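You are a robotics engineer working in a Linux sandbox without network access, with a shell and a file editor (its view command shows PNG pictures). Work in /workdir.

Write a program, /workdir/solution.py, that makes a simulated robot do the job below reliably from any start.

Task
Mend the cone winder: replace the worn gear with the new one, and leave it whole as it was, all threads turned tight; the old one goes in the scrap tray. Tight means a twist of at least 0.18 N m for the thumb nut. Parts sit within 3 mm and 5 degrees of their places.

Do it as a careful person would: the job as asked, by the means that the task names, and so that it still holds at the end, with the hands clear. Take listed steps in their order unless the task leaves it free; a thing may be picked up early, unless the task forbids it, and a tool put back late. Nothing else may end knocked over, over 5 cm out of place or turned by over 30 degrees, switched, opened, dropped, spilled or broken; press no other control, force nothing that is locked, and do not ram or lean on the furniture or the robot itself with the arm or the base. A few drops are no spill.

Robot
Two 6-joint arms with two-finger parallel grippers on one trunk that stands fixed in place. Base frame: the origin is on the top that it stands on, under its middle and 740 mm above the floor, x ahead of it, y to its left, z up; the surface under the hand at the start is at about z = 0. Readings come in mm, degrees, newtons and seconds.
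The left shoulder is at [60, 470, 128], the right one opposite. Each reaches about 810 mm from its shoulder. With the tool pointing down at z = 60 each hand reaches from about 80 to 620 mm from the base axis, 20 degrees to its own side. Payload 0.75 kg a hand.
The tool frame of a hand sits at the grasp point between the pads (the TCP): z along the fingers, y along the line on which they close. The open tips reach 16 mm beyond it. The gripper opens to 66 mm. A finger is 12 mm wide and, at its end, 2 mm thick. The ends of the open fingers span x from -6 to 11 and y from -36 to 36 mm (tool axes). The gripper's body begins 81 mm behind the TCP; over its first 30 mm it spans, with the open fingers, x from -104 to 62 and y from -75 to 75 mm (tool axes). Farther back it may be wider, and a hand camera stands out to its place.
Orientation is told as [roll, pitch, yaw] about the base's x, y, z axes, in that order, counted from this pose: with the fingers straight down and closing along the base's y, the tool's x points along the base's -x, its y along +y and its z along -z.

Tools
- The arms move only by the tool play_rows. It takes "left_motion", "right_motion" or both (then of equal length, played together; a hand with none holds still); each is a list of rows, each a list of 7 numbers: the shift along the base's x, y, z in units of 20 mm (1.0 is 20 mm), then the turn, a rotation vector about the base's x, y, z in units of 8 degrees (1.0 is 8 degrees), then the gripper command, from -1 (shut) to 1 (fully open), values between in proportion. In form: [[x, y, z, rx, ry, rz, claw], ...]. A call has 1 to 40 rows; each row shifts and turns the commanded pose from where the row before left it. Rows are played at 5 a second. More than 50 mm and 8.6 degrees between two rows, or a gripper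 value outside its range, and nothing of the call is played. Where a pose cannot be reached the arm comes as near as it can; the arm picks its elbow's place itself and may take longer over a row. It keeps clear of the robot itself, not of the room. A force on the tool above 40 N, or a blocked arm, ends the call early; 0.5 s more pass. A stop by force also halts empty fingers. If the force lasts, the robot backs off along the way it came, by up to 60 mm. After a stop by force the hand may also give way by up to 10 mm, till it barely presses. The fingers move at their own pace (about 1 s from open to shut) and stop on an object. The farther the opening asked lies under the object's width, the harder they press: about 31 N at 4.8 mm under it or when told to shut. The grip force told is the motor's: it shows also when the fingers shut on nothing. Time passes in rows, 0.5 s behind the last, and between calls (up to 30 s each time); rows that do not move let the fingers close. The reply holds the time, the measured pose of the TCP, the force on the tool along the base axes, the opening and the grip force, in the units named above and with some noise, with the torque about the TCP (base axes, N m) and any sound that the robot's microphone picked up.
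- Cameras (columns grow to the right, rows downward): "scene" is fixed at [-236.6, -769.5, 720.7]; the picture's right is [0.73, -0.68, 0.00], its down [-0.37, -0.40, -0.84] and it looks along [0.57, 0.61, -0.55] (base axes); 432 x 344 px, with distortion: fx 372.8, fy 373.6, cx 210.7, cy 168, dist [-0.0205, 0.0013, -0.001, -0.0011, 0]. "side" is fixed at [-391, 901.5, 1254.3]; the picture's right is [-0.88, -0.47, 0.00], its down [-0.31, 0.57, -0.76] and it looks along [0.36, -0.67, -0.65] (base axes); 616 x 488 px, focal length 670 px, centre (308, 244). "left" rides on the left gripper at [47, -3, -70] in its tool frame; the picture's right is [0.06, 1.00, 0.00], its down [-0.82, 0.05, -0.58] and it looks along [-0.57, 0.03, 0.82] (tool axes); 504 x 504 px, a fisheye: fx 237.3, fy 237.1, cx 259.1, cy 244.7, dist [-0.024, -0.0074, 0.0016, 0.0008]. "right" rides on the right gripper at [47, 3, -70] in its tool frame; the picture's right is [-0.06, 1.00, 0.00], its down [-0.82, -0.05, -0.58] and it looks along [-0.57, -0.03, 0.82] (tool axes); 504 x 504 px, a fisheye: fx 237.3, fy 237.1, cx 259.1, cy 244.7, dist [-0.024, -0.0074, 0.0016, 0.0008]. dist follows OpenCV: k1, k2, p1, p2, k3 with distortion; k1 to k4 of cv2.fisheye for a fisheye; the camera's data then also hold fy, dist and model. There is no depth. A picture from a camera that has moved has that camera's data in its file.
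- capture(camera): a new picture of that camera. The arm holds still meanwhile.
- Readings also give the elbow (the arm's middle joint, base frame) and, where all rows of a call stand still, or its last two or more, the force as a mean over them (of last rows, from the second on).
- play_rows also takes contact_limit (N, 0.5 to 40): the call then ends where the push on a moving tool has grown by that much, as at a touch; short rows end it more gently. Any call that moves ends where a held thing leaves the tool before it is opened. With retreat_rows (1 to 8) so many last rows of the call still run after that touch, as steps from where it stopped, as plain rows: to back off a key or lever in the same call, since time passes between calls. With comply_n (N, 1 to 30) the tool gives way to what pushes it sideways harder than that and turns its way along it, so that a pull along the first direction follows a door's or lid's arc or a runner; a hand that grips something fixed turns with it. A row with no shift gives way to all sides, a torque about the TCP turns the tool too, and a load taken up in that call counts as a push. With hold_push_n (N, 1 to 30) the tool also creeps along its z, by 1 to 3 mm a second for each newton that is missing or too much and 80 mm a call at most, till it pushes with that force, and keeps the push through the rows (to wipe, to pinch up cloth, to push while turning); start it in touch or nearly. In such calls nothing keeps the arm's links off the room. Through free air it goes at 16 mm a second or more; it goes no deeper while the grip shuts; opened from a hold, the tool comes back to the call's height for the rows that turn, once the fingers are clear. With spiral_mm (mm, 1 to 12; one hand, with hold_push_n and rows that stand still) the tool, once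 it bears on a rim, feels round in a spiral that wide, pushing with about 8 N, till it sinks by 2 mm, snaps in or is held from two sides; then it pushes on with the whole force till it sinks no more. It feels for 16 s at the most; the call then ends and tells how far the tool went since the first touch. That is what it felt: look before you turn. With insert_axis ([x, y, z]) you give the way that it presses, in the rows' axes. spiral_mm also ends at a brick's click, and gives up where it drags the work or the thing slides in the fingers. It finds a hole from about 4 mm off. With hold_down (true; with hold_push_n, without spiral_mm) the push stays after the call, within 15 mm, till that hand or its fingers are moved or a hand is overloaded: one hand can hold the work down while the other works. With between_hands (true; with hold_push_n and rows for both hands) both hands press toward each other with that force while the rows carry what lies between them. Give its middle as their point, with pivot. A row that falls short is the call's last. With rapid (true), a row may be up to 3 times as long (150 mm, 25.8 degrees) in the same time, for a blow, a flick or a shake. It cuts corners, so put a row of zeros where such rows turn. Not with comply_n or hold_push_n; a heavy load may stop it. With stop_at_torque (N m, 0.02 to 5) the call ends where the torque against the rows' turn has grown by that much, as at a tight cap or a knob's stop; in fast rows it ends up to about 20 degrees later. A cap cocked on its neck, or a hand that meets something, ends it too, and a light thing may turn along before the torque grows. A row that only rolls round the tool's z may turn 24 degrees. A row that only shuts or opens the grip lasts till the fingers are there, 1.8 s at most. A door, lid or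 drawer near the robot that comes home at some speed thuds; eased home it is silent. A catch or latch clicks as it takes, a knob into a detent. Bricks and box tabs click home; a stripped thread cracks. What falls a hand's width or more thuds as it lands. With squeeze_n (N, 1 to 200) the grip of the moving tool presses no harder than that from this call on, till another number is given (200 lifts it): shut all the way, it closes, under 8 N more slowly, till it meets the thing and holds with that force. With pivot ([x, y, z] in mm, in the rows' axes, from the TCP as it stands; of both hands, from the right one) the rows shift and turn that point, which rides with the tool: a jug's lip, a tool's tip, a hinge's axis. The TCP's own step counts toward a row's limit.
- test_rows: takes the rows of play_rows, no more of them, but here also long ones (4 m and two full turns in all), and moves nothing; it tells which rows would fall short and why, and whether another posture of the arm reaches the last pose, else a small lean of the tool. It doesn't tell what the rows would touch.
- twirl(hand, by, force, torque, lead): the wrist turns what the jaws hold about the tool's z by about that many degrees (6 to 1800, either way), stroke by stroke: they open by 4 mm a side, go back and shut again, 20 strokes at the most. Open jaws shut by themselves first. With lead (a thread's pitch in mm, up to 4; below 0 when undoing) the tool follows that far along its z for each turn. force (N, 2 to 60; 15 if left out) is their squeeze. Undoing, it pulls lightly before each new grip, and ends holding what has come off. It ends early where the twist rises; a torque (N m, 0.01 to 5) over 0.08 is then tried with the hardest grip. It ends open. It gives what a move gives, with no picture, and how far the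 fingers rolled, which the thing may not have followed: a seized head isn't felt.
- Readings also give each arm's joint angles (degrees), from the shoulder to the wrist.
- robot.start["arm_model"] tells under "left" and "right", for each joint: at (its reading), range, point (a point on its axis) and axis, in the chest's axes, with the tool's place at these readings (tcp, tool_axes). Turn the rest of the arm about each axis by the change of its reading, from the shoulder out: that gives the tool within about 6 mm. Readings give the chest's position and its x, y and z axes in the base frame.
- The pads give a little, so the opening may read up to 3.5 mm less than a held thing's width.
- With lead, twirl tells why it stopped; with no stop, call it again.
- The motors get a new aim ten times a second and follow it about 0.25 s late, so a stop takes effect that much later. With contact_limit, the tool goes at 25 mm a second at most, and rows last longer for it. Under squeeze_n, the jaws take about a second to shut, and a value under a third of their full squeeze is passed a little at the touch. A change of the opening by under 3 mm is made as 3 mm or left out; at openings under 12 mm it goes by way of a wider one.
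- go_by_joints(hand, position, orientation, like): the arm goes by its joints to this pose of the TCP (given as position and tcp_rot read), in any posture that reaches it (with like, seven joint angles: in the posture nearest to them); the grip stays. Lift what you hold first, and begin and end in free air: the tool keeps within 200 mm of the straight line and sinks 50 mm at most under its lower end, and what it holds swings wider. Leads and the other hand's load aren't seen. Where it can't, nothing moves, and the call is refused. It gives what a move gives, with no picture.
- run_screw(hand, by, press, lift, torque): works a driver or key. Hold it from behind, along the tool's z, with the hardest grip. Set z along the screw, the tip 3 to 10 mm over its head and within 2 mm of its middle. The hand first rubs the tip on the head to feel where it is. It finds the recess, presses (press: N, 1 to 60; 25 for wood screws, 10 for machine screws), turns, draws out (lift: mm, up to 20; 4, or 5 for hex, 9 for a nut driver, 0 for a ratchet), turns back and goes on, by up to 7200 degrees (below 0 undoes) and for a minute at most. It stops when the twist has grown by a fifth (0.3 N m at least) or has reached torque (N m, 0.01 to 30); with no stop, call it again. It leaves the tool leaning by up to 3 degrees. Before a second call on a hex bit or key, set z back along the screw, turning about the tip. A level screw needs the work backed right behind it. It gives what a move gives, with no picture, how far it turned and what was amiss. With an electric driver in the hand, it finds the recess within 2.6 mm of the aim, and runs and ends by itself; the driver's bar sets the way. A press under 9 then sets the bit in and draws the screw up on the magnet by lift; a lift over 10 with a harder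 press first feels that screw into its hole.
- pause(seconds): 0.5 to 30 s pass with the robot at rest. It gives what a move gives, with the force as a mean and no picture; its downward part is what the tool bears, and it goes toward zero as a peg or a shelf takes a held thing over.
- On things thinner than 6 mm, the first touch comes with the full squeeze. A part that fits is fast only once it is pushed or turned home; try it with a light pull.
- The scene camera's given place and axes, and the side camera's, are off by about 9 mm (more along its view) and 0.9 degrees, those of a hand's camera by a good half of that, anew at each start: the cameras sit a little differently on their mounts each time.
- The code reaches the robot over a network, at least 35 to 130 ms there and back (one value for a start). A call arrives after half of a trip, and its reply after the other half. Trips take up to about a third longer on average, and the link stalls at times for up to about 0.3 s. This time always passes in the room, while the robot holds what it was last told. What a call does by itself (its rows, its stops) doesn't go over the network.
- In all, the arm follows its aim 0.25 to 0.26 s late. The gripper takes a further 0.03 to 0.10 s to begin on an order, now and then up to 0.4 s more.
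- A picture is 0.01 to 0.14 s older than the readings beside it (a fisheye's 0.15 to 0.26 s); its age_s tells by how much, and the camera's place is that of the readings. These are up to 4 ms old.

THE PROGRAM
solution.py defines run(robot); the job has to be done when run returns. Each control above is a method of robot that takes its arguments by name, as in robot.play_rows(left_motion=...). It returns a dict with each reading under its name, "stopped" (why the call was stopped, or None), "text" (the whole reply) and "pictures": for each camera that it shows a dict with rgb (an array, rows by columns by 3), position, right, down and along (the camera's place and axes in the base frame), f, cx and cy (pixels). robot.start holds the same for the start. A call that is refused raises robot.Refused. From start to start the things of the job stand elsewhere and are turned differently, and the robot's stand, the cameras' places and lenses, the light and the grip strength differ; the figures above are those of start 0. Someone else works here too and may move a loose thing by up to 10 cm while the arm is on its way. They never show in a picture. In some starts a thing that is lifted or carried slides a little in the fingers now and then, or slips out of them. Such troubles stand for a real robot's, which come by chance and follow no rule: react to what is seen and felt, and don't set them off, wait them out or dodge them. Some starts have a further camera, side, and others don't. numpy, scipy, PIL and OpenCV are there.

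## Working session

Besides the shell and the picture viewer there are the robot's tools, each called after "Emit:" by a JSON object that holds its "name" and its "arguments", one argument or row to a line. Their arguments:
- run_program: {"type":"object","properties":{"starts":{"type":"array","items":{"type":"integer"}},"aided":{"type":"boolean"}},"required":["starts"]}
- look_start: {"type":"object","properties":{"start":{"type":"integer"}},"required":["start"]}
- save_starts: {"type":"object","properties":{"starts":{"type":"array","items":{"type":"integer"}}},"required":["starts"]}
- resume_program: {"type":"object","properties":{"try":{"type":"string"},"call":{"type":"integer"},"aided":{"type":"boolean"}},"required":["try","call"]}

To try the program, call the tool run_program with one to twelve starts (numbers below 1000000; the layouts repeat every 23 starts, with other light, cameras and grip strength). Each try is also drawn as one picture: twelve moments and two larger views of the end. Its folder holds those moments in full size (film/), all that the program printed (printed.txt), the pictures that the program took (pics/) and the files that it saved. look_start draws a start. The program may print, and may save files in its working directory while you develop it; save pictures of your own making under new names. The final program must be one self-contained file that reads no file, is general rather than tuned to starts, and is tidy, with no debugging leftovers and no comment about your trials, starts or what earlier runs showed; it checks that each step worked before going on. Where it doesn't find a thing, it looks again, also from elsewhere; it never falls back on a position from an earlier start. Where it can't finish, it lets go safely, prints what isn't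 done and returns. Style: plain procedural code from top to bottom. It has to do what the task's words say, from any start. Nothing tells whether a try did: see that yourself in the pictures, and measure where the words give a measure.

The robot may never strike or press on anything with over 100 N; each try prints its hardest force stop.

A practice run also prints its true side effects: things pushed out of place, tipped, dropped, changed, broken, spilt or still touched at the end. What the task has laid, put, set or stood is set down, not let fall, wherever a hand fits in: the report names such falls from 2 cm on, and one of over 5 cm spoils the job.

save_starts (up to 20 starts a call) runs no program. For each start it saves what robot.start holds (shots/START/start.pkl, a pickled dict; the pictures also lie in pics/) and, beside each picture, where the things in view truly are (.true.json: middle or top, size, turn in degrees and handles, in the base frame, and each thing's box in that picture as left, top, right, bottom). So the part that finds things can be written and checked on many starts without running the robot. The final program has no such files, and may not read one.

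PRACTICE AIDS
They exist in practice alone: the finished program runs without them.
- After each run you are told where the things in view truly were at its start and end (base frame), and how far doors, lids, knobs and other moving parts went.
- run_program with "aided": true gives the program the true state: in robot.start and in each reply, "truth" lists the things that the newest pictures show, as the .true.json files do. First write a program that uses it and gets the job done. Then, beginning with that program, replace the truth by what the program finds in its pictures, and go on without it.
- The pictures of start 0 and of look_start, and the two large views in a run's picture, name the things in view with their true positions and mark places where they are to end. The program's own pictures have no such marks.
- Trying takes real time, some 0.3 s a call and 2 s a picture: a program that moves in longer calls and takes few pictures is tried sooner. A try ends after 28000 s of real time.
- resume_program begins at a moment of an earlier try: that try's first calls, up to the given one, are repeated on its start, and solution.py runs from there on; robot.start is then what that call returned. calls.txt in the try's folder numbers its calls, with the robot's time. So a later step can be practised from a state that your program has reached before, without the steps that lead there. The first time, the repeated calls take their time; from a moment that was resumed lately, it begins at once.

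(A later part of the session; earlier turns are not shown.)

```bash
cd /workdir && ls dev dev/old && wc -l dev/p*.py
```

```text
dev:
b5.py
b6.py
b7.py
ba.py
crop.py
dk.py
drop.py
dv.py
e1.py
e10.py
e11.py
e12.py
e13.py
e14.py
e15.py
e16.py
e17.py
e18.py
e19.py
e2.py
e3.py
e4.py
e5.py
e6.py
e7.py
e8.py
e9.py
final.py
fitfing.py
fitworld.py
geo.py
held.py
hooks.py
kin.py
lg.sh
lib0.py
m3.py
mk.sh
mont.py
mounts.pkl
old
p1_vision.py
p2_shapes.py
p3_arm.py
p4_look.py
p5_handle.py
p6_job.py
sag.py
showk.py
stiff.py
tq.py
tr.py
world.pkl
x_common.py

dev/old:
ctx5
ctx6
ctx7
ctx8
ctx9
final_051.py
hooks.py
p1_vision.py
p2_shapes.py
p3_arm.py
p4_look.py
x_common.py
  321 dev/p1_vision.py
  107 dev/p2_shapes.py
  311 dev/p3_arm.py
  440 dev/p4_look.py
  434 dev/p5_handle.py
  318 dev/p6_job.py
 1931 total
```

```bash
cd /workdir && cat dev/p5_handle.py
```

```text
# ---------------------------------------------------------------- moving among the things

TIP = np.array([3.6, 0, 16.0])  # the middle of the fingertips in the tool's frame
BODY = np.concatenate([s["corners"] for s in finger_shape(66)[-2:]])
SHOVED = 1.5  # by how many mm the winder may have slid on the board when it was touched
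USUAL_YAW = {"left": 90.0, "right": -80.0}
SIDE = {"left": 1, "right": -1}
LOOKOUTS = [(-20, 210), (20, 330), (130, 150), (-110, 90), (100, 0), (-110, 330)]  # views that cover a hand's side


def tips(place, yaw, pitch=0.0):
    """The pose of a hand whose fingertips are at this place."""
    return down(place, yaw, pitch) @ pose(-TIP)


def yaw_of(T):
    return float(np.degrees(np.arctan2(-T[0, 1], T[1, 1])))


def separation(one, two, least):
    """How far apart two things are at least, if that is less than least. Each is given by its solids and its pose."""
    T = inv(one[1]) @ two[1]
    back, middles, radii = inv(T), apply(T, [b["middle"] for b in two[0]]), np.array([b["radius"] for b in two[0]])
    for a in one[0]:
        for number in np.flatnonzero(np.linalg.norm(middles - a["middle"], axis=1) - radii - a["radius"] < least):
            b = two[0][number]
            apart = [((apply(M, far["corners"]) @ near["normals"].T).min(0) - near["offsets"]).max()
                     for near, far, M in ((a, b, T), (b, a, back))]
            least = min(least, max(apart))
    return least


def is_clear(hand, poses, margin, width=None, leave_out=None):
    """Whether the hand, with what it holds, keeps this far from everything else at all these poses."""
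    own = [(finger_shape(width or float(reading(hand, "width"))), np.eye(4))]
    own += [(SHAPES[name], part["pose"]) for name, part in parts.items() if part["on"] == hand]
    things = [(SHAPES[name], frame_of(name))
              for name in parts if name not in ("board", leave_out) and place_of(name) != hand]
    things += [(SURROUNDINGS, np.eye(4)), (TRUNK, arms[hand]["frame"])]
    things += [(finger_shape(float(reading(other(hand), "width"))), hand_pose(other(hand)))]
    return all(separation((solids, T @ local), thing, margin) >= margin
               for T in poses for solids, local in own for thing in things)


def within_reach(hand, *poses):
    return all(posture(hand, T) is not None for T in poses)


def travel(hand, goal):
    """Goes to a pose in free air: straight up or down, across at a height that is clear and within reach, and to the pose."""
    start = hand_pose(hand)
    low, level = sorted((start[2, 3], goal[2, 3]))
    for margin in (14, 7, 2):
        for height in [*np.arange(level, 280, 10), *np.arange(level - 10, low, -10), low]:
            ends = [raised(T, height - T[2, 3]) for T in (start, goal)]
            corners = [T for T, end in zip(ends, (start, goal)) if abs(height - end[2, 3]) > 1]
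            spare = [raised(T, 5) for T in corners]
            if is_clear(hand, ends, margin) and within_reach(hand, *spare) and is_clear(hand, line(hand, *ends, 18), margin):
                log("travel", hand, start[:3, 3].round(), goal[:3, 3].round(), round(yaw_of(goal)), "at", round(height))
                go(hand, *corners, goal)
                if arms[hand]["rows"] > 400:  # the commanded pose strays a little with every row, and more at a stop
                    swing(hand, goal)
                return
    raise Mishap(f"the {hand} hand has no clear way")


def stand_aside(hand):
    goal = down((20, SIDE[hand] * 230, 195), USUAL_YAW[hand] / 2)
    if size(gap(hand_pose(hand), goal)) > 25:
        travel(hand, goal)


def lower(hand, goal, speed=4.0, **options):
    """Moves the hand straight to a pose, giving way to what it meets. Returns how far above it the hand stays."""
    stopped = follow(hand, line(hand, hand_pose(hand), goal, speed), free=False, **options)
    if stopped:
        raise Mishap(f"the {hand} arm was stopped ({stopped})")
    return hand_pose(hand)[2, 3] - goal[2, 3]


def touch_down(hand, goal):
    """Lowers the hand till it, or what it holds, bears on what is expected at this pose."""
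    return any(lower(hand, raised(goal, -depth)) > 1.5 for depth in (2, 5, 8, 11))


def view_of(hand, place, turn):
    """A pose within reach from which the hand's camera looks down on a place, or on one as near to it as it can."""
    shoulder = apply(arms[hand]["frame"], arms[hand]["points"][1])
    for share in np.arange(0, 0.4, 0.06):
        for height in (130, 155, 180):
            for more in (0, 45, -45, 90, -90, 180):
                above = np.r_[place + share * (shoulder[:2] - place), height]
                view = down(above, USUAL_YAW[hand] + turn + more) @ pose((-35, 0, 0))
                if within_reach(hand, view, raised(view, 25)) and is_clear(hand, [view], 15):
                    return view
    return None


def reach_view(hand, view):
    try:
        travel(hand, view)
    except Mishap as trouble:
        check_hold(hand)
        print(f"Looking from elsewhere, as {trouble}")
        return False
    return True


def locate(hand, name):
    """Looks for a part: where it was last, around there, and then all over the hand's side. Returns whether it was found.

    What is like the part from afar is looked at again from straight above.
    """
    last = middle_of(name, frame_of(name))[:2] if name in parts else session["last seen"].get(name)
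    places = [] if last is None else [last + shift for shift in ((0, 0), (-70, 70), (70, -70), (70, 70), (-70, -70))]
    places += [np.array([x, SIDE[hand] * y]) for x, y in LOOKOUTS]
    hints = []
    if not load_of(hand):
        set_opening(hand, 66)
    while places:
        place = places.pop(0)
        view = view_of(hand, place, 50 * SIDE[hand] * -sum(size(hint - place) < 30 for hint in hints[:-1]))
        if view is None or not reach_view(hand, view):
            continue
        pic = look(hand)
        if name in parts and confirm(pic, name):
            return True
        found = search(pic, name, place)
        if found:
            sure, holder, T = found
            hint = middle_of(name, T)[:2]
            if sure:
                note(name, holder, T)
                if holder == "base" or size(hint - place) < 45:
                    return True
            if sum(size(hint - earlier) < 30 for earlier in hints) < 3 and len(hints) < 9:
                hints.append(hint)
                places.insert(0, hint)
    return False


# ---------------------------------------------------------------- taking and putting the parts

# A grip: the point between the pads in the part's frame, how far the fingertips go past it, the opening before and
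# while it is held, the yaws of the hand (None for any) and the least and the most that it may lean from the part's axis.
Grip = namedtuple("Grip", "centre depth opening width yaws leans")
GEAR_GRIPS = [Grip((0, 0, 17), 6, 44, 20.7, None, (0, 50)), Grip((0, 0, 4), 4, 66, 61.5, None, (60, 180))]
GRIPS = {  # the first grip is the one for fitting the part, a second serves to stand it up
    "worn gear": GEAR_GRIPS, "new gear": GEAR_GRIPS,
    "bridge": [Grip((0, 22, 6.5), 4, 50, 29.4, (90, -90), (0, 60))],
    "nut": [Grip((0, 0, 10), 6, 44, 25.7, None, (0, 180))],
    "head": [Grip((0, 0, 14.5), 5, 56, 34.8, None, (0, 120))],
    "crank": [Grip((0, 0, 12), 5, 44, 25.0, (90, -90), (0, 60)), Grip((0, 38.1, 41), 4, 36, 15.5, (0, 180), (30, 120))],
}
MOST_LEAN = {"worn gear": 30, "new gear": 14, "bridge": 14, "nut": 4, "head": 20, "crank": 24}  # in the fingers, for fitting
HAND_FOR = {"worn gear": "right", "new gear": "right", "bridge": "left", "nut": "left", "head": "right", "crank": "left"}
PARKING = {"worn gear": (-10, -180), "new gear": (-10, -180), "bridge": (130, 120), "nut": (70, 215), "head": (100, -160),
           "crank": (-10, 205)}


def holding(grip, yaw, pitch=0.0):
    """The pose, in a part's frame, of a hand that has this grip on it."""
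    return tips(grip.centre, yaw, pitch) @ pose(grip.depth * Z)


def choose_grip(hand, name):
    """A grip and the hand's pose for it in the part's frame: as upright as may be, within reach and clear of other things."""
    T, choices = frame_of(name), []
    fingertips = [TIP + (x, y, 0) for x in (-5, 5) for y in (-15, 15)]
    for number, grip in enumerate(GRIPS[name]):
        lean = np.degrees(np.arctan2(T[2, 1], T[2, 0])) if angle_between(T[:3, 2], Z) > 20 else USUAL_YAW[hand] - yaw_of(T)
        for yaw in grip.yaws or lean + np.arange(0, 360, 15):
            for pitch in [p for p in range(-175, 181, 5) if grip.leans[0] <= abs(p) <= grip.leans[1]]:
                at = T @ holding(grip, yaw, pitch)
                tilt, slant = angle_between(at[:3, 2], -Z), abs(90 - angle_between(at[:3, 1], Z))
                at = raised(at, max(0, lowest(T, CORNERS[name]) + 2 - lowest(at, fingertips)))
                if tilt < 56 and slant < 32 and lowest(at, BODY) > MAT_Z + 7:
                    cost = max(tilt, abs(pitch)) + 0.5 * slant + 0.1 * abs(wrapped(yaw_of(at) - USUAL_YAW[hand]))
                    choices.append((cost + 30 * number, grip, at))
    choices.sort(key=lambda choice: choice[0])
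    for margin, tried in ((7, choices[:40]), (2, choices)):
        for _, grip, at in tried:
            way = [at, raised(at, 15), at @ pose(-20 * Z), at @ pose(-55 * Z)]
            if is_clear(hand, way, margin, grip.opening, name) and within_reach(hand, way[0], way[-1], raised(at, 45)):
                return grip, inv(T) @ at
    return None


def shut(hand, name, grip):
    arms[hand]["grip"] = grip
    found = set_opening(hand, 0)
    status(hand, "shut " + name)
    if place_of(name) == "base":
        session["drift"] = SHOVED
    session["untouched"].discard(name)
    if abs(found - grip.width) > max(1.5, 0.07 * grip.width):
        set_opening(hand, grip.opening)
        lose(name)
        raise Mishap(f"the fingers shut to {found:.0f} mm on the {name}")


def close_on(hand, name, grip, local):
    """Comes down on a part, checking on the way where it is, and shuts the fingers on it."""
    set_opening(hand, grip.opening)
    travel(hand, frame_of(name) @ local @ pose(-55 * Z))
    for back in (55, 20):
        if back < 55:
            go(hand, frame_of(name) @ local @ pose(-back * Z), speed=14)
        pic, before = look(hand), frame_of(name)
        if place_of(name) == "room":
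            if not confirm(pic, name):
                raise Mishap(f"the {name} is not where it was")
            spun = turn_of(inv(before) @ frame_of(name))[2]
            local = pose(turn=-spun * Z) @ local if name in ROUND else local
    arrive(hand, frame_of(name) @ local, TIP, across=0.8)
    shut(hand, name, grip)
    T = inv(hand_pose(hand)) @ frame_of(name)
    parts[name] = {"on": hand, "pose": moved(T, -apply(T, grip.centre)[1] * Y)}


def has_dropped(hand):
    """Whether a part that the hand is to hold has left its fingers."""
    return load_of(hand) is not None and reading(hand, "width") < 10


def check_hold(hand):
    if has_dropped(hand):
        raise Mishap(f"the {load_of(hand)} has slipped out of the fingers")


def fit_held(pic, name):
    """Fits a held part where it was in the fingers; failing that, also turned between them and slid a little or far."""
    before = frame_of(name)
    about = hand_pose(pic["hand"]) @ pose(TIP - 4 * Z)
    spin = 4 if name == "crank" else 0.7  # the fingers do not square up a round hub
    best = refit(pic, name, before, about, (1.5, 0.5, 1.5, 0.7, 2, spin))
    little = [about[:3, :3] @ (x, 0, z) for x in (0, -7, 7) for z in (0, 6)]
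    far = [-slide * before[:3, 2] for slide in range(10, int(np.ptp(CORNERS[name][:, 2])) - 15, 4)]
    for slides in (little, far):
        if best[1] < (0.8 if name == "nut" else 0.7) and slides:
            guesses = [about @ pose(turn=tilt * Y) @ inv(about) @ moved(before, slide)
                       for slide in slides for tilt in (0, -9, 9, -20, 20)]
            fits = [refit(pic, name, guess, about, (4, 0.7, 6, 5, 7, spin), (16, 10, 6, 3, 2, 2)) for guess in guesses]
            found = max(fits, key=lambda found: found[1] * min(found[0], 60))
            best = found if found[1] > best[1] + 0.1 else best
    return best


def check_grip(hand, name):
    """Looks how a part sits in the fingers, and where the hand is. Returns whether it is held well enough to be fitted."""
    pic = look(hand)
    check_hold(hand)
    _, share, T = fit_held(pic, name)
    log("grip", name, _, round(share, 2), gap(parts[name]["pose"], inv(hand_pose(hand)) @ T), round(angle_between(T[:3, 2], -hand_pose(hand)[:3, 2])))
    note(name, hand, T)
    upright = angle_between(parts[name]["pose"][:3, 2], -Z) < MOST_LEAN[name]
    as_meant = hand == HAND_FOR[name] and abs(reading(hand, "width") - GRIPS[name][0].width) < 2.5
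    return upright and as_meant and share > 0.35


def carrying(name, T, yaw):
    """The hand's pose that puts the held part at pose T; a round part is turned so that the hand has this yaw."""
    back = inv(parts[name]["pose"])
    return T @ pose(turn=(yaw - yaw_of(T @ back) if name in ROUND else 0) * Z) @ back


def let_go(hand, name, holder):
    """Opens the fingers and draws them back till they are past the part."""
    relax(hand)
    within = TIP[2] - lowest(parts[name]["pose"], CORNERS[name])
    note(name, holder, frame_of(name))
    set_opening(hand, arms[hand]["grip"].opening)
    go(hand, hand_pose(hand) @ pose(-max(35, within + 8) * Z), speed=12)


def set_down(hand, name, goal, into=None):
    """Carries the held part to where the hand has this pose, till it bears."""
    local = parts[name]["pose"]
    travel(hand, raised(goal, 16))
    check_grip(hand, name)
    if into and not confirm(look(hand), into):
        raise Mishap(f"the {into} is not where it was")
    goal = raised(goal, lowest(goal @ local, CORNERS[name]) - lowest(goal @ parts[name]["pose"], CORNERS[name]))
    if size(gap(local, parts[name]["pose"])[3:]) > 6:
        raise Mishap(f"the {name} has turned in the fingers")
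    go(hand, raised(goal, 4), speed=5)
    if not touch_down(hand, goal):
        raise Mishap(f"the {name} did not come to rest")
    status(hand, "down " + name)


def standing(hand, name):
    """The turn in which to put the held part down: as nearly upright as the hand can lean for over the board."""
    first = arms[hand]["grip"] == GRIPS[name][0]
    upright, back = pose(turn=RESTS[name][0][0] if first else np.zeros(3)), inv(parts[name]["pose"])
    _, across, fingers = (upright @ back)[:3, :3].T
    axis = across * np.copysign(1, np.cross(fingers, -Z) @ across)
    for short in range(0, 180, 3):
        T = pose(turn=short * axis) @ upright
        if lowest(T @ back, BODY) > lowest(T, CORNERS[name]) + 7 and angle_between((T @ back)[:3, 2], -Z) < 56:
            return T, first and short < 4
    raise Mishap(f"the {name} cannot be put down as it is held")


def parking_place(hand, name, turn):
    """The hand's pose that puts the held part, turned so, on a free place of the board which its own hand can reach."""
    back, owner = inv(parts[name]["pose"]), HAND_FOR[name]
    yaws = [yaw_of(hand_pose(hand))] + [USUAL_YAW[hand] + more for more in (0, 90, -90, 180)]
    spins = [yaw - yaw_of(turn @ back) for yaw in yaws] if name != "bridge" else [0, 180, 90, -90]
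    places = [np.array([x, y]) for x in range(-50, 191, 15) for y in range(-405, 256, 15)]
    for place in sorted(places, key=lambda place: size(place - PARKING[name])):
        if not within_reach(owner, down((*place, 90), USUAL_YAW[owner])):
            continue
        for spin in spins:
            T = pose(turn=spin * Z) @ turn
            T = moved(T, np.r_[place - middle_of(name, T)[:2], MAT_Z - lowest(T, CORNERS[name])])
            x, y = apply(T, CORNERS[name])[:, :2].T
            goal, on_board = T @ back, x.min() > -68 and x.max() < 198 and y.max() < 272
            free = on_board and is_clear(hand, [raised(goal, 12)], 20, arms[hand]["grip"].opening)
            if free and within_reach(hand, goal, raised(goal, 80)):
                return goal
    raise Unfinished(f"there is no free place for the {name}")


def park(hand, name):
    """Stands the held part on the board. One that has to settle by itself must be looked for afresh."""
    turn, steady = standing(hand, name)
    set_down(hand, name, parking_place(hand, name, turn))
    let_go(hand, name, "room")
    if not steady:
        lose(name)


def make_way(hand, name):
    """Readies a hand for a part: it puts down any other, and the other hand, if empty, stands aside."""
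    if not load_of(other(hand)):
        stand_aside(other(hand))
    if load_of(hand) not in (None, name):
        park(hand, load_of(hand))


def find(name):
    """Finds a part that is lost, with whichever hand's camera."""
    for hand in (HAND_FOR.get(name, "right"), other(HAND_FOR.get(name, "right"))):
        if name not in parts:
            make_way(hand, name)
            locate(hand, name)
    if name not in parts:
        raise Unfinished(f"the {name} was not found")


def lift_clear(hand, name):
    """Lifts the held part off the ground, or slowly and straight off its pin."""
    off, start = off_seat(name, frame_of(name)), hand_pose(hand)
    rise = max(12, ENTRIES[name] + 10 - off[2]) if size(off[:2]) < 6 else 12
    for height in [height for height in (6, 16, 32) if height < rise - 8] + [rise]:
        lower(hand, raised(start, height))


def take(name):
    """Gets a part into its own hand, or into the other if only that can get at it. Returns the hand."""
    for hand in (HAND_FOR[name], other(HAND_FOR[name])):
        if place_of(name) not in HANDS:
            make_way(hand, name)
            choice = (place_of(name) == "base" or locate(hand, name)) and choose_grip(hand, name)
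            if choice:
                close_on(hand, name, *choice)
    if place_of(name) not in HANDS:
        raise Unfinished(f"neither hand can get at the {name}" if name in parts else f"the {name} was not found")
    lift_clear(place_of(name), name)
    return place_of(name)


def fetch(name):
    """Gets a part into its own hand, held well. One that has fallen over, or lies out of reach, is first put down aright."""
    for _ in range(6):
        hand = take(name)
        if check_grip(hand, name):
            return make_way(hand, name)
        park(hand, name)
    raise Unfinished(f"the {name} could not be stood up")


FEELING = [(0, 0)] + [radius * np.array([np.cos(a), np.sin(a)]) for radius in (1.2, 2.4) for a in np.arange(6) * np.pi / 3]


def height_over_seat(name):
    return (frame_of(name) - SEATS[name])[2, 3]


def seating(name, yaw, height, shift=(0, 0)):
    return carrying(name, moved(frame_of("base") @ SEATS[name], np.r_[shift, height]), yaw)


def thread(name, yaw):
    """Brings the held part's hole over the end of its pin or shaft and a few mm down it."""
    hand, entry = HAND_FOR[name], ENTRIES[name]
    travel(hand, seating(name, yaw, entry + 20))
    if not check_grip(hand, name):
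        raise Mishap(f"the {name} has turned in the fingers")
    arrive(hand, seating(name, yaw, entry), parts[name]["pose"][:3, 3], 9, across=1.2, along=2)
    for shift in FEELING:
        if not check_grip(hand, name):
            raise Mishap(f"the {name} has turned in the fingers")
        trim(hand, seating(name, yaw, entry, shift), parts[name]["pose"][:3, 3], 3, about=0.4 if name == "bridge" else 1.5)
        log("over", name, off_seat(name, frame_of(name))); truth(name, "base")
        for _ in range(2):
            if height_over_seat(name) > entry - 2.5:
                sink(hand, height_over_seat(name) - entry + 4)
                log("sunk", name, off_seat(name, frame_of(name)), reading(hand, "force"))
        if height_over_seat(name) < entry - 2:
            return
        relax(hand)
        sink(hand, -4)
    park(hand, name)
    raise Mishap(f"the {name} did not go onto its pin")


def leave_seated(name):
    """Lets go of a part on the winder and looks whether it sits in its place."""
    hand, session["drift"] = HAND_FOR[name], SHOVED
    let_go(hand, name, "base")
    count, share, T = fit_seated(look(hand), name)
    off = off_seat(name, T)
    log("seated", name, count, round(share, 2), off); truth(name, "base")
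    if share < 0.3:
        lose(name)
        raise Mishap(f"the {name} is not seen in its place")
    if convincing(name, count, share) and (size(off[:3]) > 2.6 or size(off[3:]) > 4):
        note(name, "base", T)
        raise Mishap(f"the {name} does not sit in its place")
    parts[name]["pose"] = SEATS[name]
```

```bash
cd /workdir && cat dev/p6_job.py; cat dev/final.py; cat dev/mk.sh
```

```text
# ---------------------------------------------------------------- the steps of the job


def begin():
    """Finds the winder and calibrates both arms on it."""
    seated = ["worn gear", "bridge", "nut", "head", "crank"]
    session.update({"untouched": set(seated[1:]), "errors": np.zeros(39), "sightings": [], "drift": 0.03, "last seen": {}})
    parts.update({name: {"on": "room", "pose": np.eye(4)} for name in ("board", "base")})
    parts.update({name: {"on": "base", "pose": SEATS[name]} for name in seated})
    winder = guess_winder(list(session["robot"].start["pictures"].values()), pose((260, 20, 0)), 180, np.arange(-30, 31, 5))
    for arm in arms.values():
        arm.update({"frame": inv(winder), "first frame": inv(winder), "offsets": np.zeros(6), "grip": GRIPS["nut"][0]})
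    go("left", down((60, 230, 215)))
    get_bearings("right", [down((20, -70, 200)), down((20, -70, 190), -45), down((0, -90, 190), -85, 25),
                           down((0, -70, 185), 60), down((0, -80, 185), 170)])
    stand_aside("right")
    get_bearings("left", [down((20, 40, 215)), down((0, 60, 190), -100), down((20, 60, 190), 45), down((0, 40, 175), 85, 20)])


def steady_winder(hand):
    """Presses the winder down by its nut, since it is light enough to come up with what is pulled off it."""
    local = tips((0, 4, 84.6), 85, 20) if hand == "left" else tips((0, -4, 85.5), -85, 35)
    set_opening(hand, 16)
    travel(hand, raised(frame_of("base") @ local, 18))
    look(hand)
    arrive(hand, raised(frame_of("base") @ local, 3), TIP, across=1.5, along=2)
    if not touch_down(hand, frame_of("base") @ local):
        raise Mishap(f"the {hand} hand did not meet the nut")
    follow(hand, [hand_pose(hand)] * 2, free=False, force=(0, 0, -12))
    status(hand, "steady")


def pull_off(name, yaw, pitch):
    """Pulls the head or the crank off its shaft and stands it on the board."""
    hand, helper, grip = HAND_FOR[name], other(HAND_FOR[name]), GRIPS[name][0]
    find(name)
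    if place_of(name) == "base":
        if size(hand_pose(hand)[:2, 3]) < 170:
            stand_aside(hand)
        steady_winder(helper)
        close_on(hand, name, grip, holding(grip, yaw, pitch))
        start = hand_pose(hand)
        for force in (12, 18, 24, 30):
            if lower(hand, raised(start, 26), 5, force=force * Z) > -8:
                break
        status(hand, "pull")
        relax(hand)
        check_grip(hand, name)
        if height_over_seat(name) < LOOSE[name]:
            let_go(hand, name, "base")
            raise Mishap(f"the {name} does not come off")
        relax(helper)
        go(helper, hand_pose(helper) @ pose(-60 * Z), speed=14)
        stand_aside(helper)
    park(take(name), name)


STROKE = 330  # degrees by which the wrist turns the nut at a time
PITCH = 1.25  # mm by which it moves along its thread in a full turn


def nut_yaw(hand, wrist):
    """The yaw of a hand over the nut whose last joint is at this angle, counted clockwise."""
    goal = frame_of("base") @ SEATS["nut"] @ holding(GRIPS["nut"][0], 0)
    return arms[hand]["spin"] * joints_for(hand, goal, ELBOW_UP)[5] + yaw_of(goal) - wrist


def grip_seated_nut(hand, wrist):
    """Shuts the fingers on the nut on its pin, with the wrist at this angle."""
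    grip, yaw = GRIPS["nut"][0], nut_yaw(hand, wrist)

    def goal():
        return pose(frame_of("nut")[:3, 3]) @ holding(grip, yaw)

    set_opening(hand, grip.opening)
    near = size(apply(hand_pose(hand), TIP) - apply(goal(), TIP)) < 8
    if near:
        roll(hand, wrist - arms[hand]["spin"] * arms[hand]["q"][5])
    else:
        travel(hand, raised(goal(), 25))
    pic = look(hand)
    _, share, T = max((fit_seated(pic, "nut", 0, height) for height in (0, 2.5, 5, 7.5)), key=lambda found: found[0])
    log("nut at", _, round(share, 2), off_seat("nut", T), round(height_over_seat("nut"), 1))
    if share < 0.4:
        lose("nut")
        raise Mishap("the nut is not on its pin")
    if share > 0.65:
        parts["nut"]["pose"] = raised(SEATS["nut"], np.clip(off_seat("nut", T)[2], 0, LOOSE["nut"]))
    (trim if near else arrive)(hand, goal(), TIP, across=0.9, along=1.8, about=5)
    shut(hand, "nut", grip)


def turn_nut(hand, angle):
    """Turns the nut on its pin, clockwise if the angle is above 0. Returns the twist in N m that it then resists with,
    which includes the wrist's own friction of up to 0.1."""
    stopped = twist(hand, angle, TIP)
    if stopped:
        raise Mishap(f"the nut did not turn ({stopped})")
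    parts["nut"]["pose"] = raised(SEATS["nut"], np.clip(height_over_seat("nut") - angle / 360 * PITCH, 0, LOOSE["nut"]))
    session["drift"] = SHOVED
    DEV.setdefault("twists", []).append(round(float(-reading(hand, "moment") @ read_pose(hand)[:3, 2]), 2))
    return -reading(hand, "moment") @ read_pose(hand)[:3, 2]


def follows_a_pull(hand, start):
    """Whether what the hand holds comes up from where the hand had this pose, when it is pulled lightly."""
    relax(hand)
    sink(hand, -10)
    status(hand, "pull")
    relax(hand)
    return hand_pose(hand)[2, 3] > start[2, 3] + 4


def take_nut_off(hand):
    """Undoes the nut stroke by stroke till it follows a light pull, and stands it on the board."""
    find("nut")
    make_way(hand, "nut")
    for _ in range(12):
        if place_of("nut") != "base":
            return park(take("nut"), "nut")
        grip_seated_nut(hand, STROKE / 2)
        start, held = hand_pose(hand), inv(hand_pose(hand)) @ frame_of("nut")
        for _ in range(3):
            turn_nut(hand, -STROKE / 3)
            status(hand, "twisted")
            if height_over_seat("nut") > LOOSE["nut"] - 1.5 and follows_a_pull(hand, start):
                parts["nut"] = {"on": hand, "pose": moved(held, -held[1, 3] * Y)}
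                break
        relax(hand)
    raise Mishap("the nut does not come off")


def start_nut(hand):
    """Sets the nut on its pin and gives it the first turn."""
    fetch("nut")
    thread("nut", nut_yaw(hand, -STROKE / 2))
    relax(hand)
    sink(hand, 2)
    start = hand_pose(hand)
    stopped = twist(hand, STROKE, apply(parts["nut"]["pose"], GRIPS["nut"][0].centre), stop_at_torque=0.25)
    status(hand, "twisted"); truth("nut")
    if stopped:
        roll(hand, -STROKE / 2 - arms[hand]["spin"] * arms[hand]["q"][5])
    if follows_a_pull(hand, start):
        park(take("nut"), "nut")
        raise Mishap("the nut did not take the thread")
    parts["nut"] = {"on": "base", "pose": raised(SEATS["nut"], LOOSE["nut"] - PITCH)}


def tighten_nut(hand):
    """Turns the nut on in small steps, till the fingers are about to slip over its flutes. Returns whether it came tight."""
    grip_seated_nut(hand, 0)
    twists = [0.0]
    while len(twists) < 24 and sorted(twists)[-2:][0] < 0.38:
        twists.append(turn_nut(hand, 2))
    log("tighten", np.array(twists)); DEV["twists"] = []
    relax(hand)
    return sorted(twists)[-2] > 0.31


def put_nut_on(hand):
    """Runs the nut down in short steps, so that the fingers do not slip far when it bears, and then turns it tight."""
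    find("nut")
    make_way(hand, "nut")
    if place_of("nut") != "base":
        start_nut(hand)
    for _ in range(12):
        grip_seated_nut(hand, -STROKE / 2)
        DEV["twists"] = []
        bears = any(turn_nut(hand, 20) > 0.22 for _ in range(STROKE // 20))
        status(hand, f"twisted {DEV['twists']}")
        relax(hand)
        if bears and tighten_nut(hand):
            return leave_seated("nut")
    raise Mishap("the nut does not come tight")


def press_on(name):
    """Presses the head or the crank onto its shaft, harder and harder till it snaps home."""
    hand, snaps = HAND_FOR[name], session["snaps"]
    find(name)
    make_way(hand, name)
    choice = place_of(name) == "base" and choose_grip(hand, name)
    if choice:
        close_on(hand, name, *choice)
    else:
        fetch(name)
        thread(name, USUAL_YAW[hand])
    for force in range(6, 55, 6):
        snapped = session["snaps"] > snaps
        lower(hand, seating(name, USUAL_YAW[hand], 0), 3, force=-force * Z)
        status(hand, f"press {force} {height_over_seat(name):.1f}")
        if snapped or size(reading(hand, "force")) > 31:
            break
    if session["snaps"] == snaps and follows_a_pull(hand, hand_pose(hand)):
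        raise Mishap(f"the {name} did not snap home")
    leave_seated(name)


def take_bridge_off(hand):
    """Lifts the bridge off and rests it on the board. The hand stays on it till it goes back."""
    fetch("bridge")
    set_down(hand, "bridge", parking_place(hand, "bridge", np.eye(4)))
    relax(hand)


def is_scrapped():
    middle = apply(inv(frame_of("tray")), middle_of("worn gear", frame_of("worn gear")))
    return np.abs(middle[:2]).max() < 25 and middle[2] < 28


def scrap_worn_gear(hand):
    find("worn gear")
    find("tray")
    if place_of("worn gear") == "room" and is_scrapped() and not choose_grip(hand, "worn gear"):
        return
    fetch("worn gear")
    if not locate(hand, "tray"):
        raise Mishap("the tray was not found")
    set_down(hand, "worn gear", carrying("worn gear", frame_of("tray") @ pose(4 * Z), USUAL_YAW[hand]), "tray")
    let_go(hand, "worn gear", "room")
    if not (confirm(look(hand), "worn gear") and is_scrapped()):
        raise Mishap("the worn gear is not seen in the tray")


def fit_loose(name):
    """Puts the new gear or the bridge in its place."""
    hand = HAND_FOR[name]
    fetch(name)
    thread(name, USUAL_YAW[hand])
    for height in np.arange(ENTRIES[name] - 12, 3, -12):
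        lower(hand, seating(name, USUAL_YAW[hand], height))
    touch_down(hand, seating(name, USUAL_YAW[hand], 0))
    status(hand, f"in {height_over_seat(name):.1f}")
    if height_over_seat(name) > 5:
        raise Mishap(f"the {name} does not go down")
    leave_seated(name)


def finish(hand):
    """Makes sure that the worn gear is still in the tray, and takes the hands away."""
    make_way(hand, "tray")
    if not (locate(hand, "tray") and locate(hand, "worn gear") and is_scrapped()):
        scrap_worn_gear(hand)
    stand_aside(hand)


# ---------------------------------------------------------------- the job


def recover():
    """After a mishap: notes what has left the fingers, and takes the empty hands out of the way."""
    for hand in HANDS:
        relax(hand)
        if has_dropped(hand):
            lose(load_of(hand))
    for hand in sorted(HANDS, key=lambda hand: -hand_pose(hand)[2, 3]):
        if not load_of(hand):
            set_opening(hand, arms[hand]["grip"].opening)
            if hand_pose(hand)[2, 3] < 170:
                lower(hand, raised(hand_pose(hand), 30), 8)
            stand_aside(hand)


def persist(step, *arguments):
    """Does a step, going on from wherever a mishap leaves it."""
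    for attempt in range(8):
        try:
            if attempt:
                recover()
            return step(*arguments)
        except (Mishap, session["robot"].Refused, ValueError, cv2.error) as trouble:
            print(f"Mishap: {trouble}")
    raise Unfinished("it went wrong too often")


def give_up():
    """Puts down what the hands hold and takes them away, as far as that can be done."""
    for hand in HANDS:
        for action in (recover, lambda: load_of(hand) and park(hand, load_of(hand)), lambda: stand_aside(hand)):
            try:
                action()
            except Exception as trouble:
                print(f"While letting go: {trouble}")


STEPS = [
    ("find the winder", begin),
    ("find the new gear", find, "new gear"),
    ("find the scrap tray", find, "tray"),
    ("take the head off", pull_off, "head", -85, 30),
    ("take the crank off", pull_off, "crank", 90, 10),
    ("take the nut off", take_nut_off, "left"),
    ("take the bridge off", take_bridge_off, "left"),
    ("put the worn gear in the tray", scrap_worn_gear, "right"),
    ("put the new gear in", fit_loose, "new gear"),
    ("put the bridge back", fit_loose, "bridge"),
    ("put the nut back and turn it tight", put_nut_on, "left"),
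    ("put the head back", press_on, "head"),
    ("put the crank back", press_on, "crank"),
    ("check the tray and take the hands away", finish, "right"),
]


def run(robot):
    session.update(robot=robot, reply=robot.start, snaps=0)
    for hand in HANDS:
        set_up_arm(hand)
    for number, (_, step, *arguments) in enumerate(STEPS):
        try:
            persist(step, *arguments)
        except Exception as trouble:
            give_up()
            print(f"Stopped, as {trouble}. Not done: " + "; ".join(title for title, *_ in STEPS[number:]) + ".")
            return
    print("The cone winder is mended, and the worn gear is in the scrap tray.")
import re
s=''.join(open(f'/workdir/dev/{f}.py').read() for f in ('p1_vision','p2_shapes','p3_arm','p4_look','p5_handle','p6_job'))
out=[l for l in s.split('\n') if not re.match(r'\s*(log\(|keep\(|status\(|truth\(|DEV\b)',l)]
s='\n'.join(out)
assert not re.search(r'(?<![.\w])(log|keep|status|truth)\(|DEV',s)
open('/workdir/solution.py','w').write(s)
compile(s,'solution.py','exec')
print(len(out),'lines; longest',max(map(len,out)))
#!/bin/bash
# mk.sh [extra.py ...]; env FROM="run step", UNTIL=step
cd /workdir; cat dev/p1_vision.py dev/p2_shapes.py dev/p3_arm.py dev/p4_look.py dev/p5_handle.py dev/p6_job.py dev/hooks.py > solution.py
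if [ -n "$FROM" ]; then set -- "$@"; r=${FROM% *}; s=${FROM#* }; echo "DEV['from'] = ('$r', $s)" >> solution.py
  t=$(grep "STATE $s " runs/$r/log.txt | awk '{print $4}'); echo "resume $r call $(awk -v t=$t '$2<=t+0.051{n=$1}END{print n}' runs/$r/calls.txt)"; fi
if [ -n "$UNTIL" ]; then echo "DEV['until'] = $UNTIL" >> solution.py; fi
for f in "$@"; do cat $f >> solution.py; done
python3 -m py_compile solution.py && rm -rf __pycache__
```

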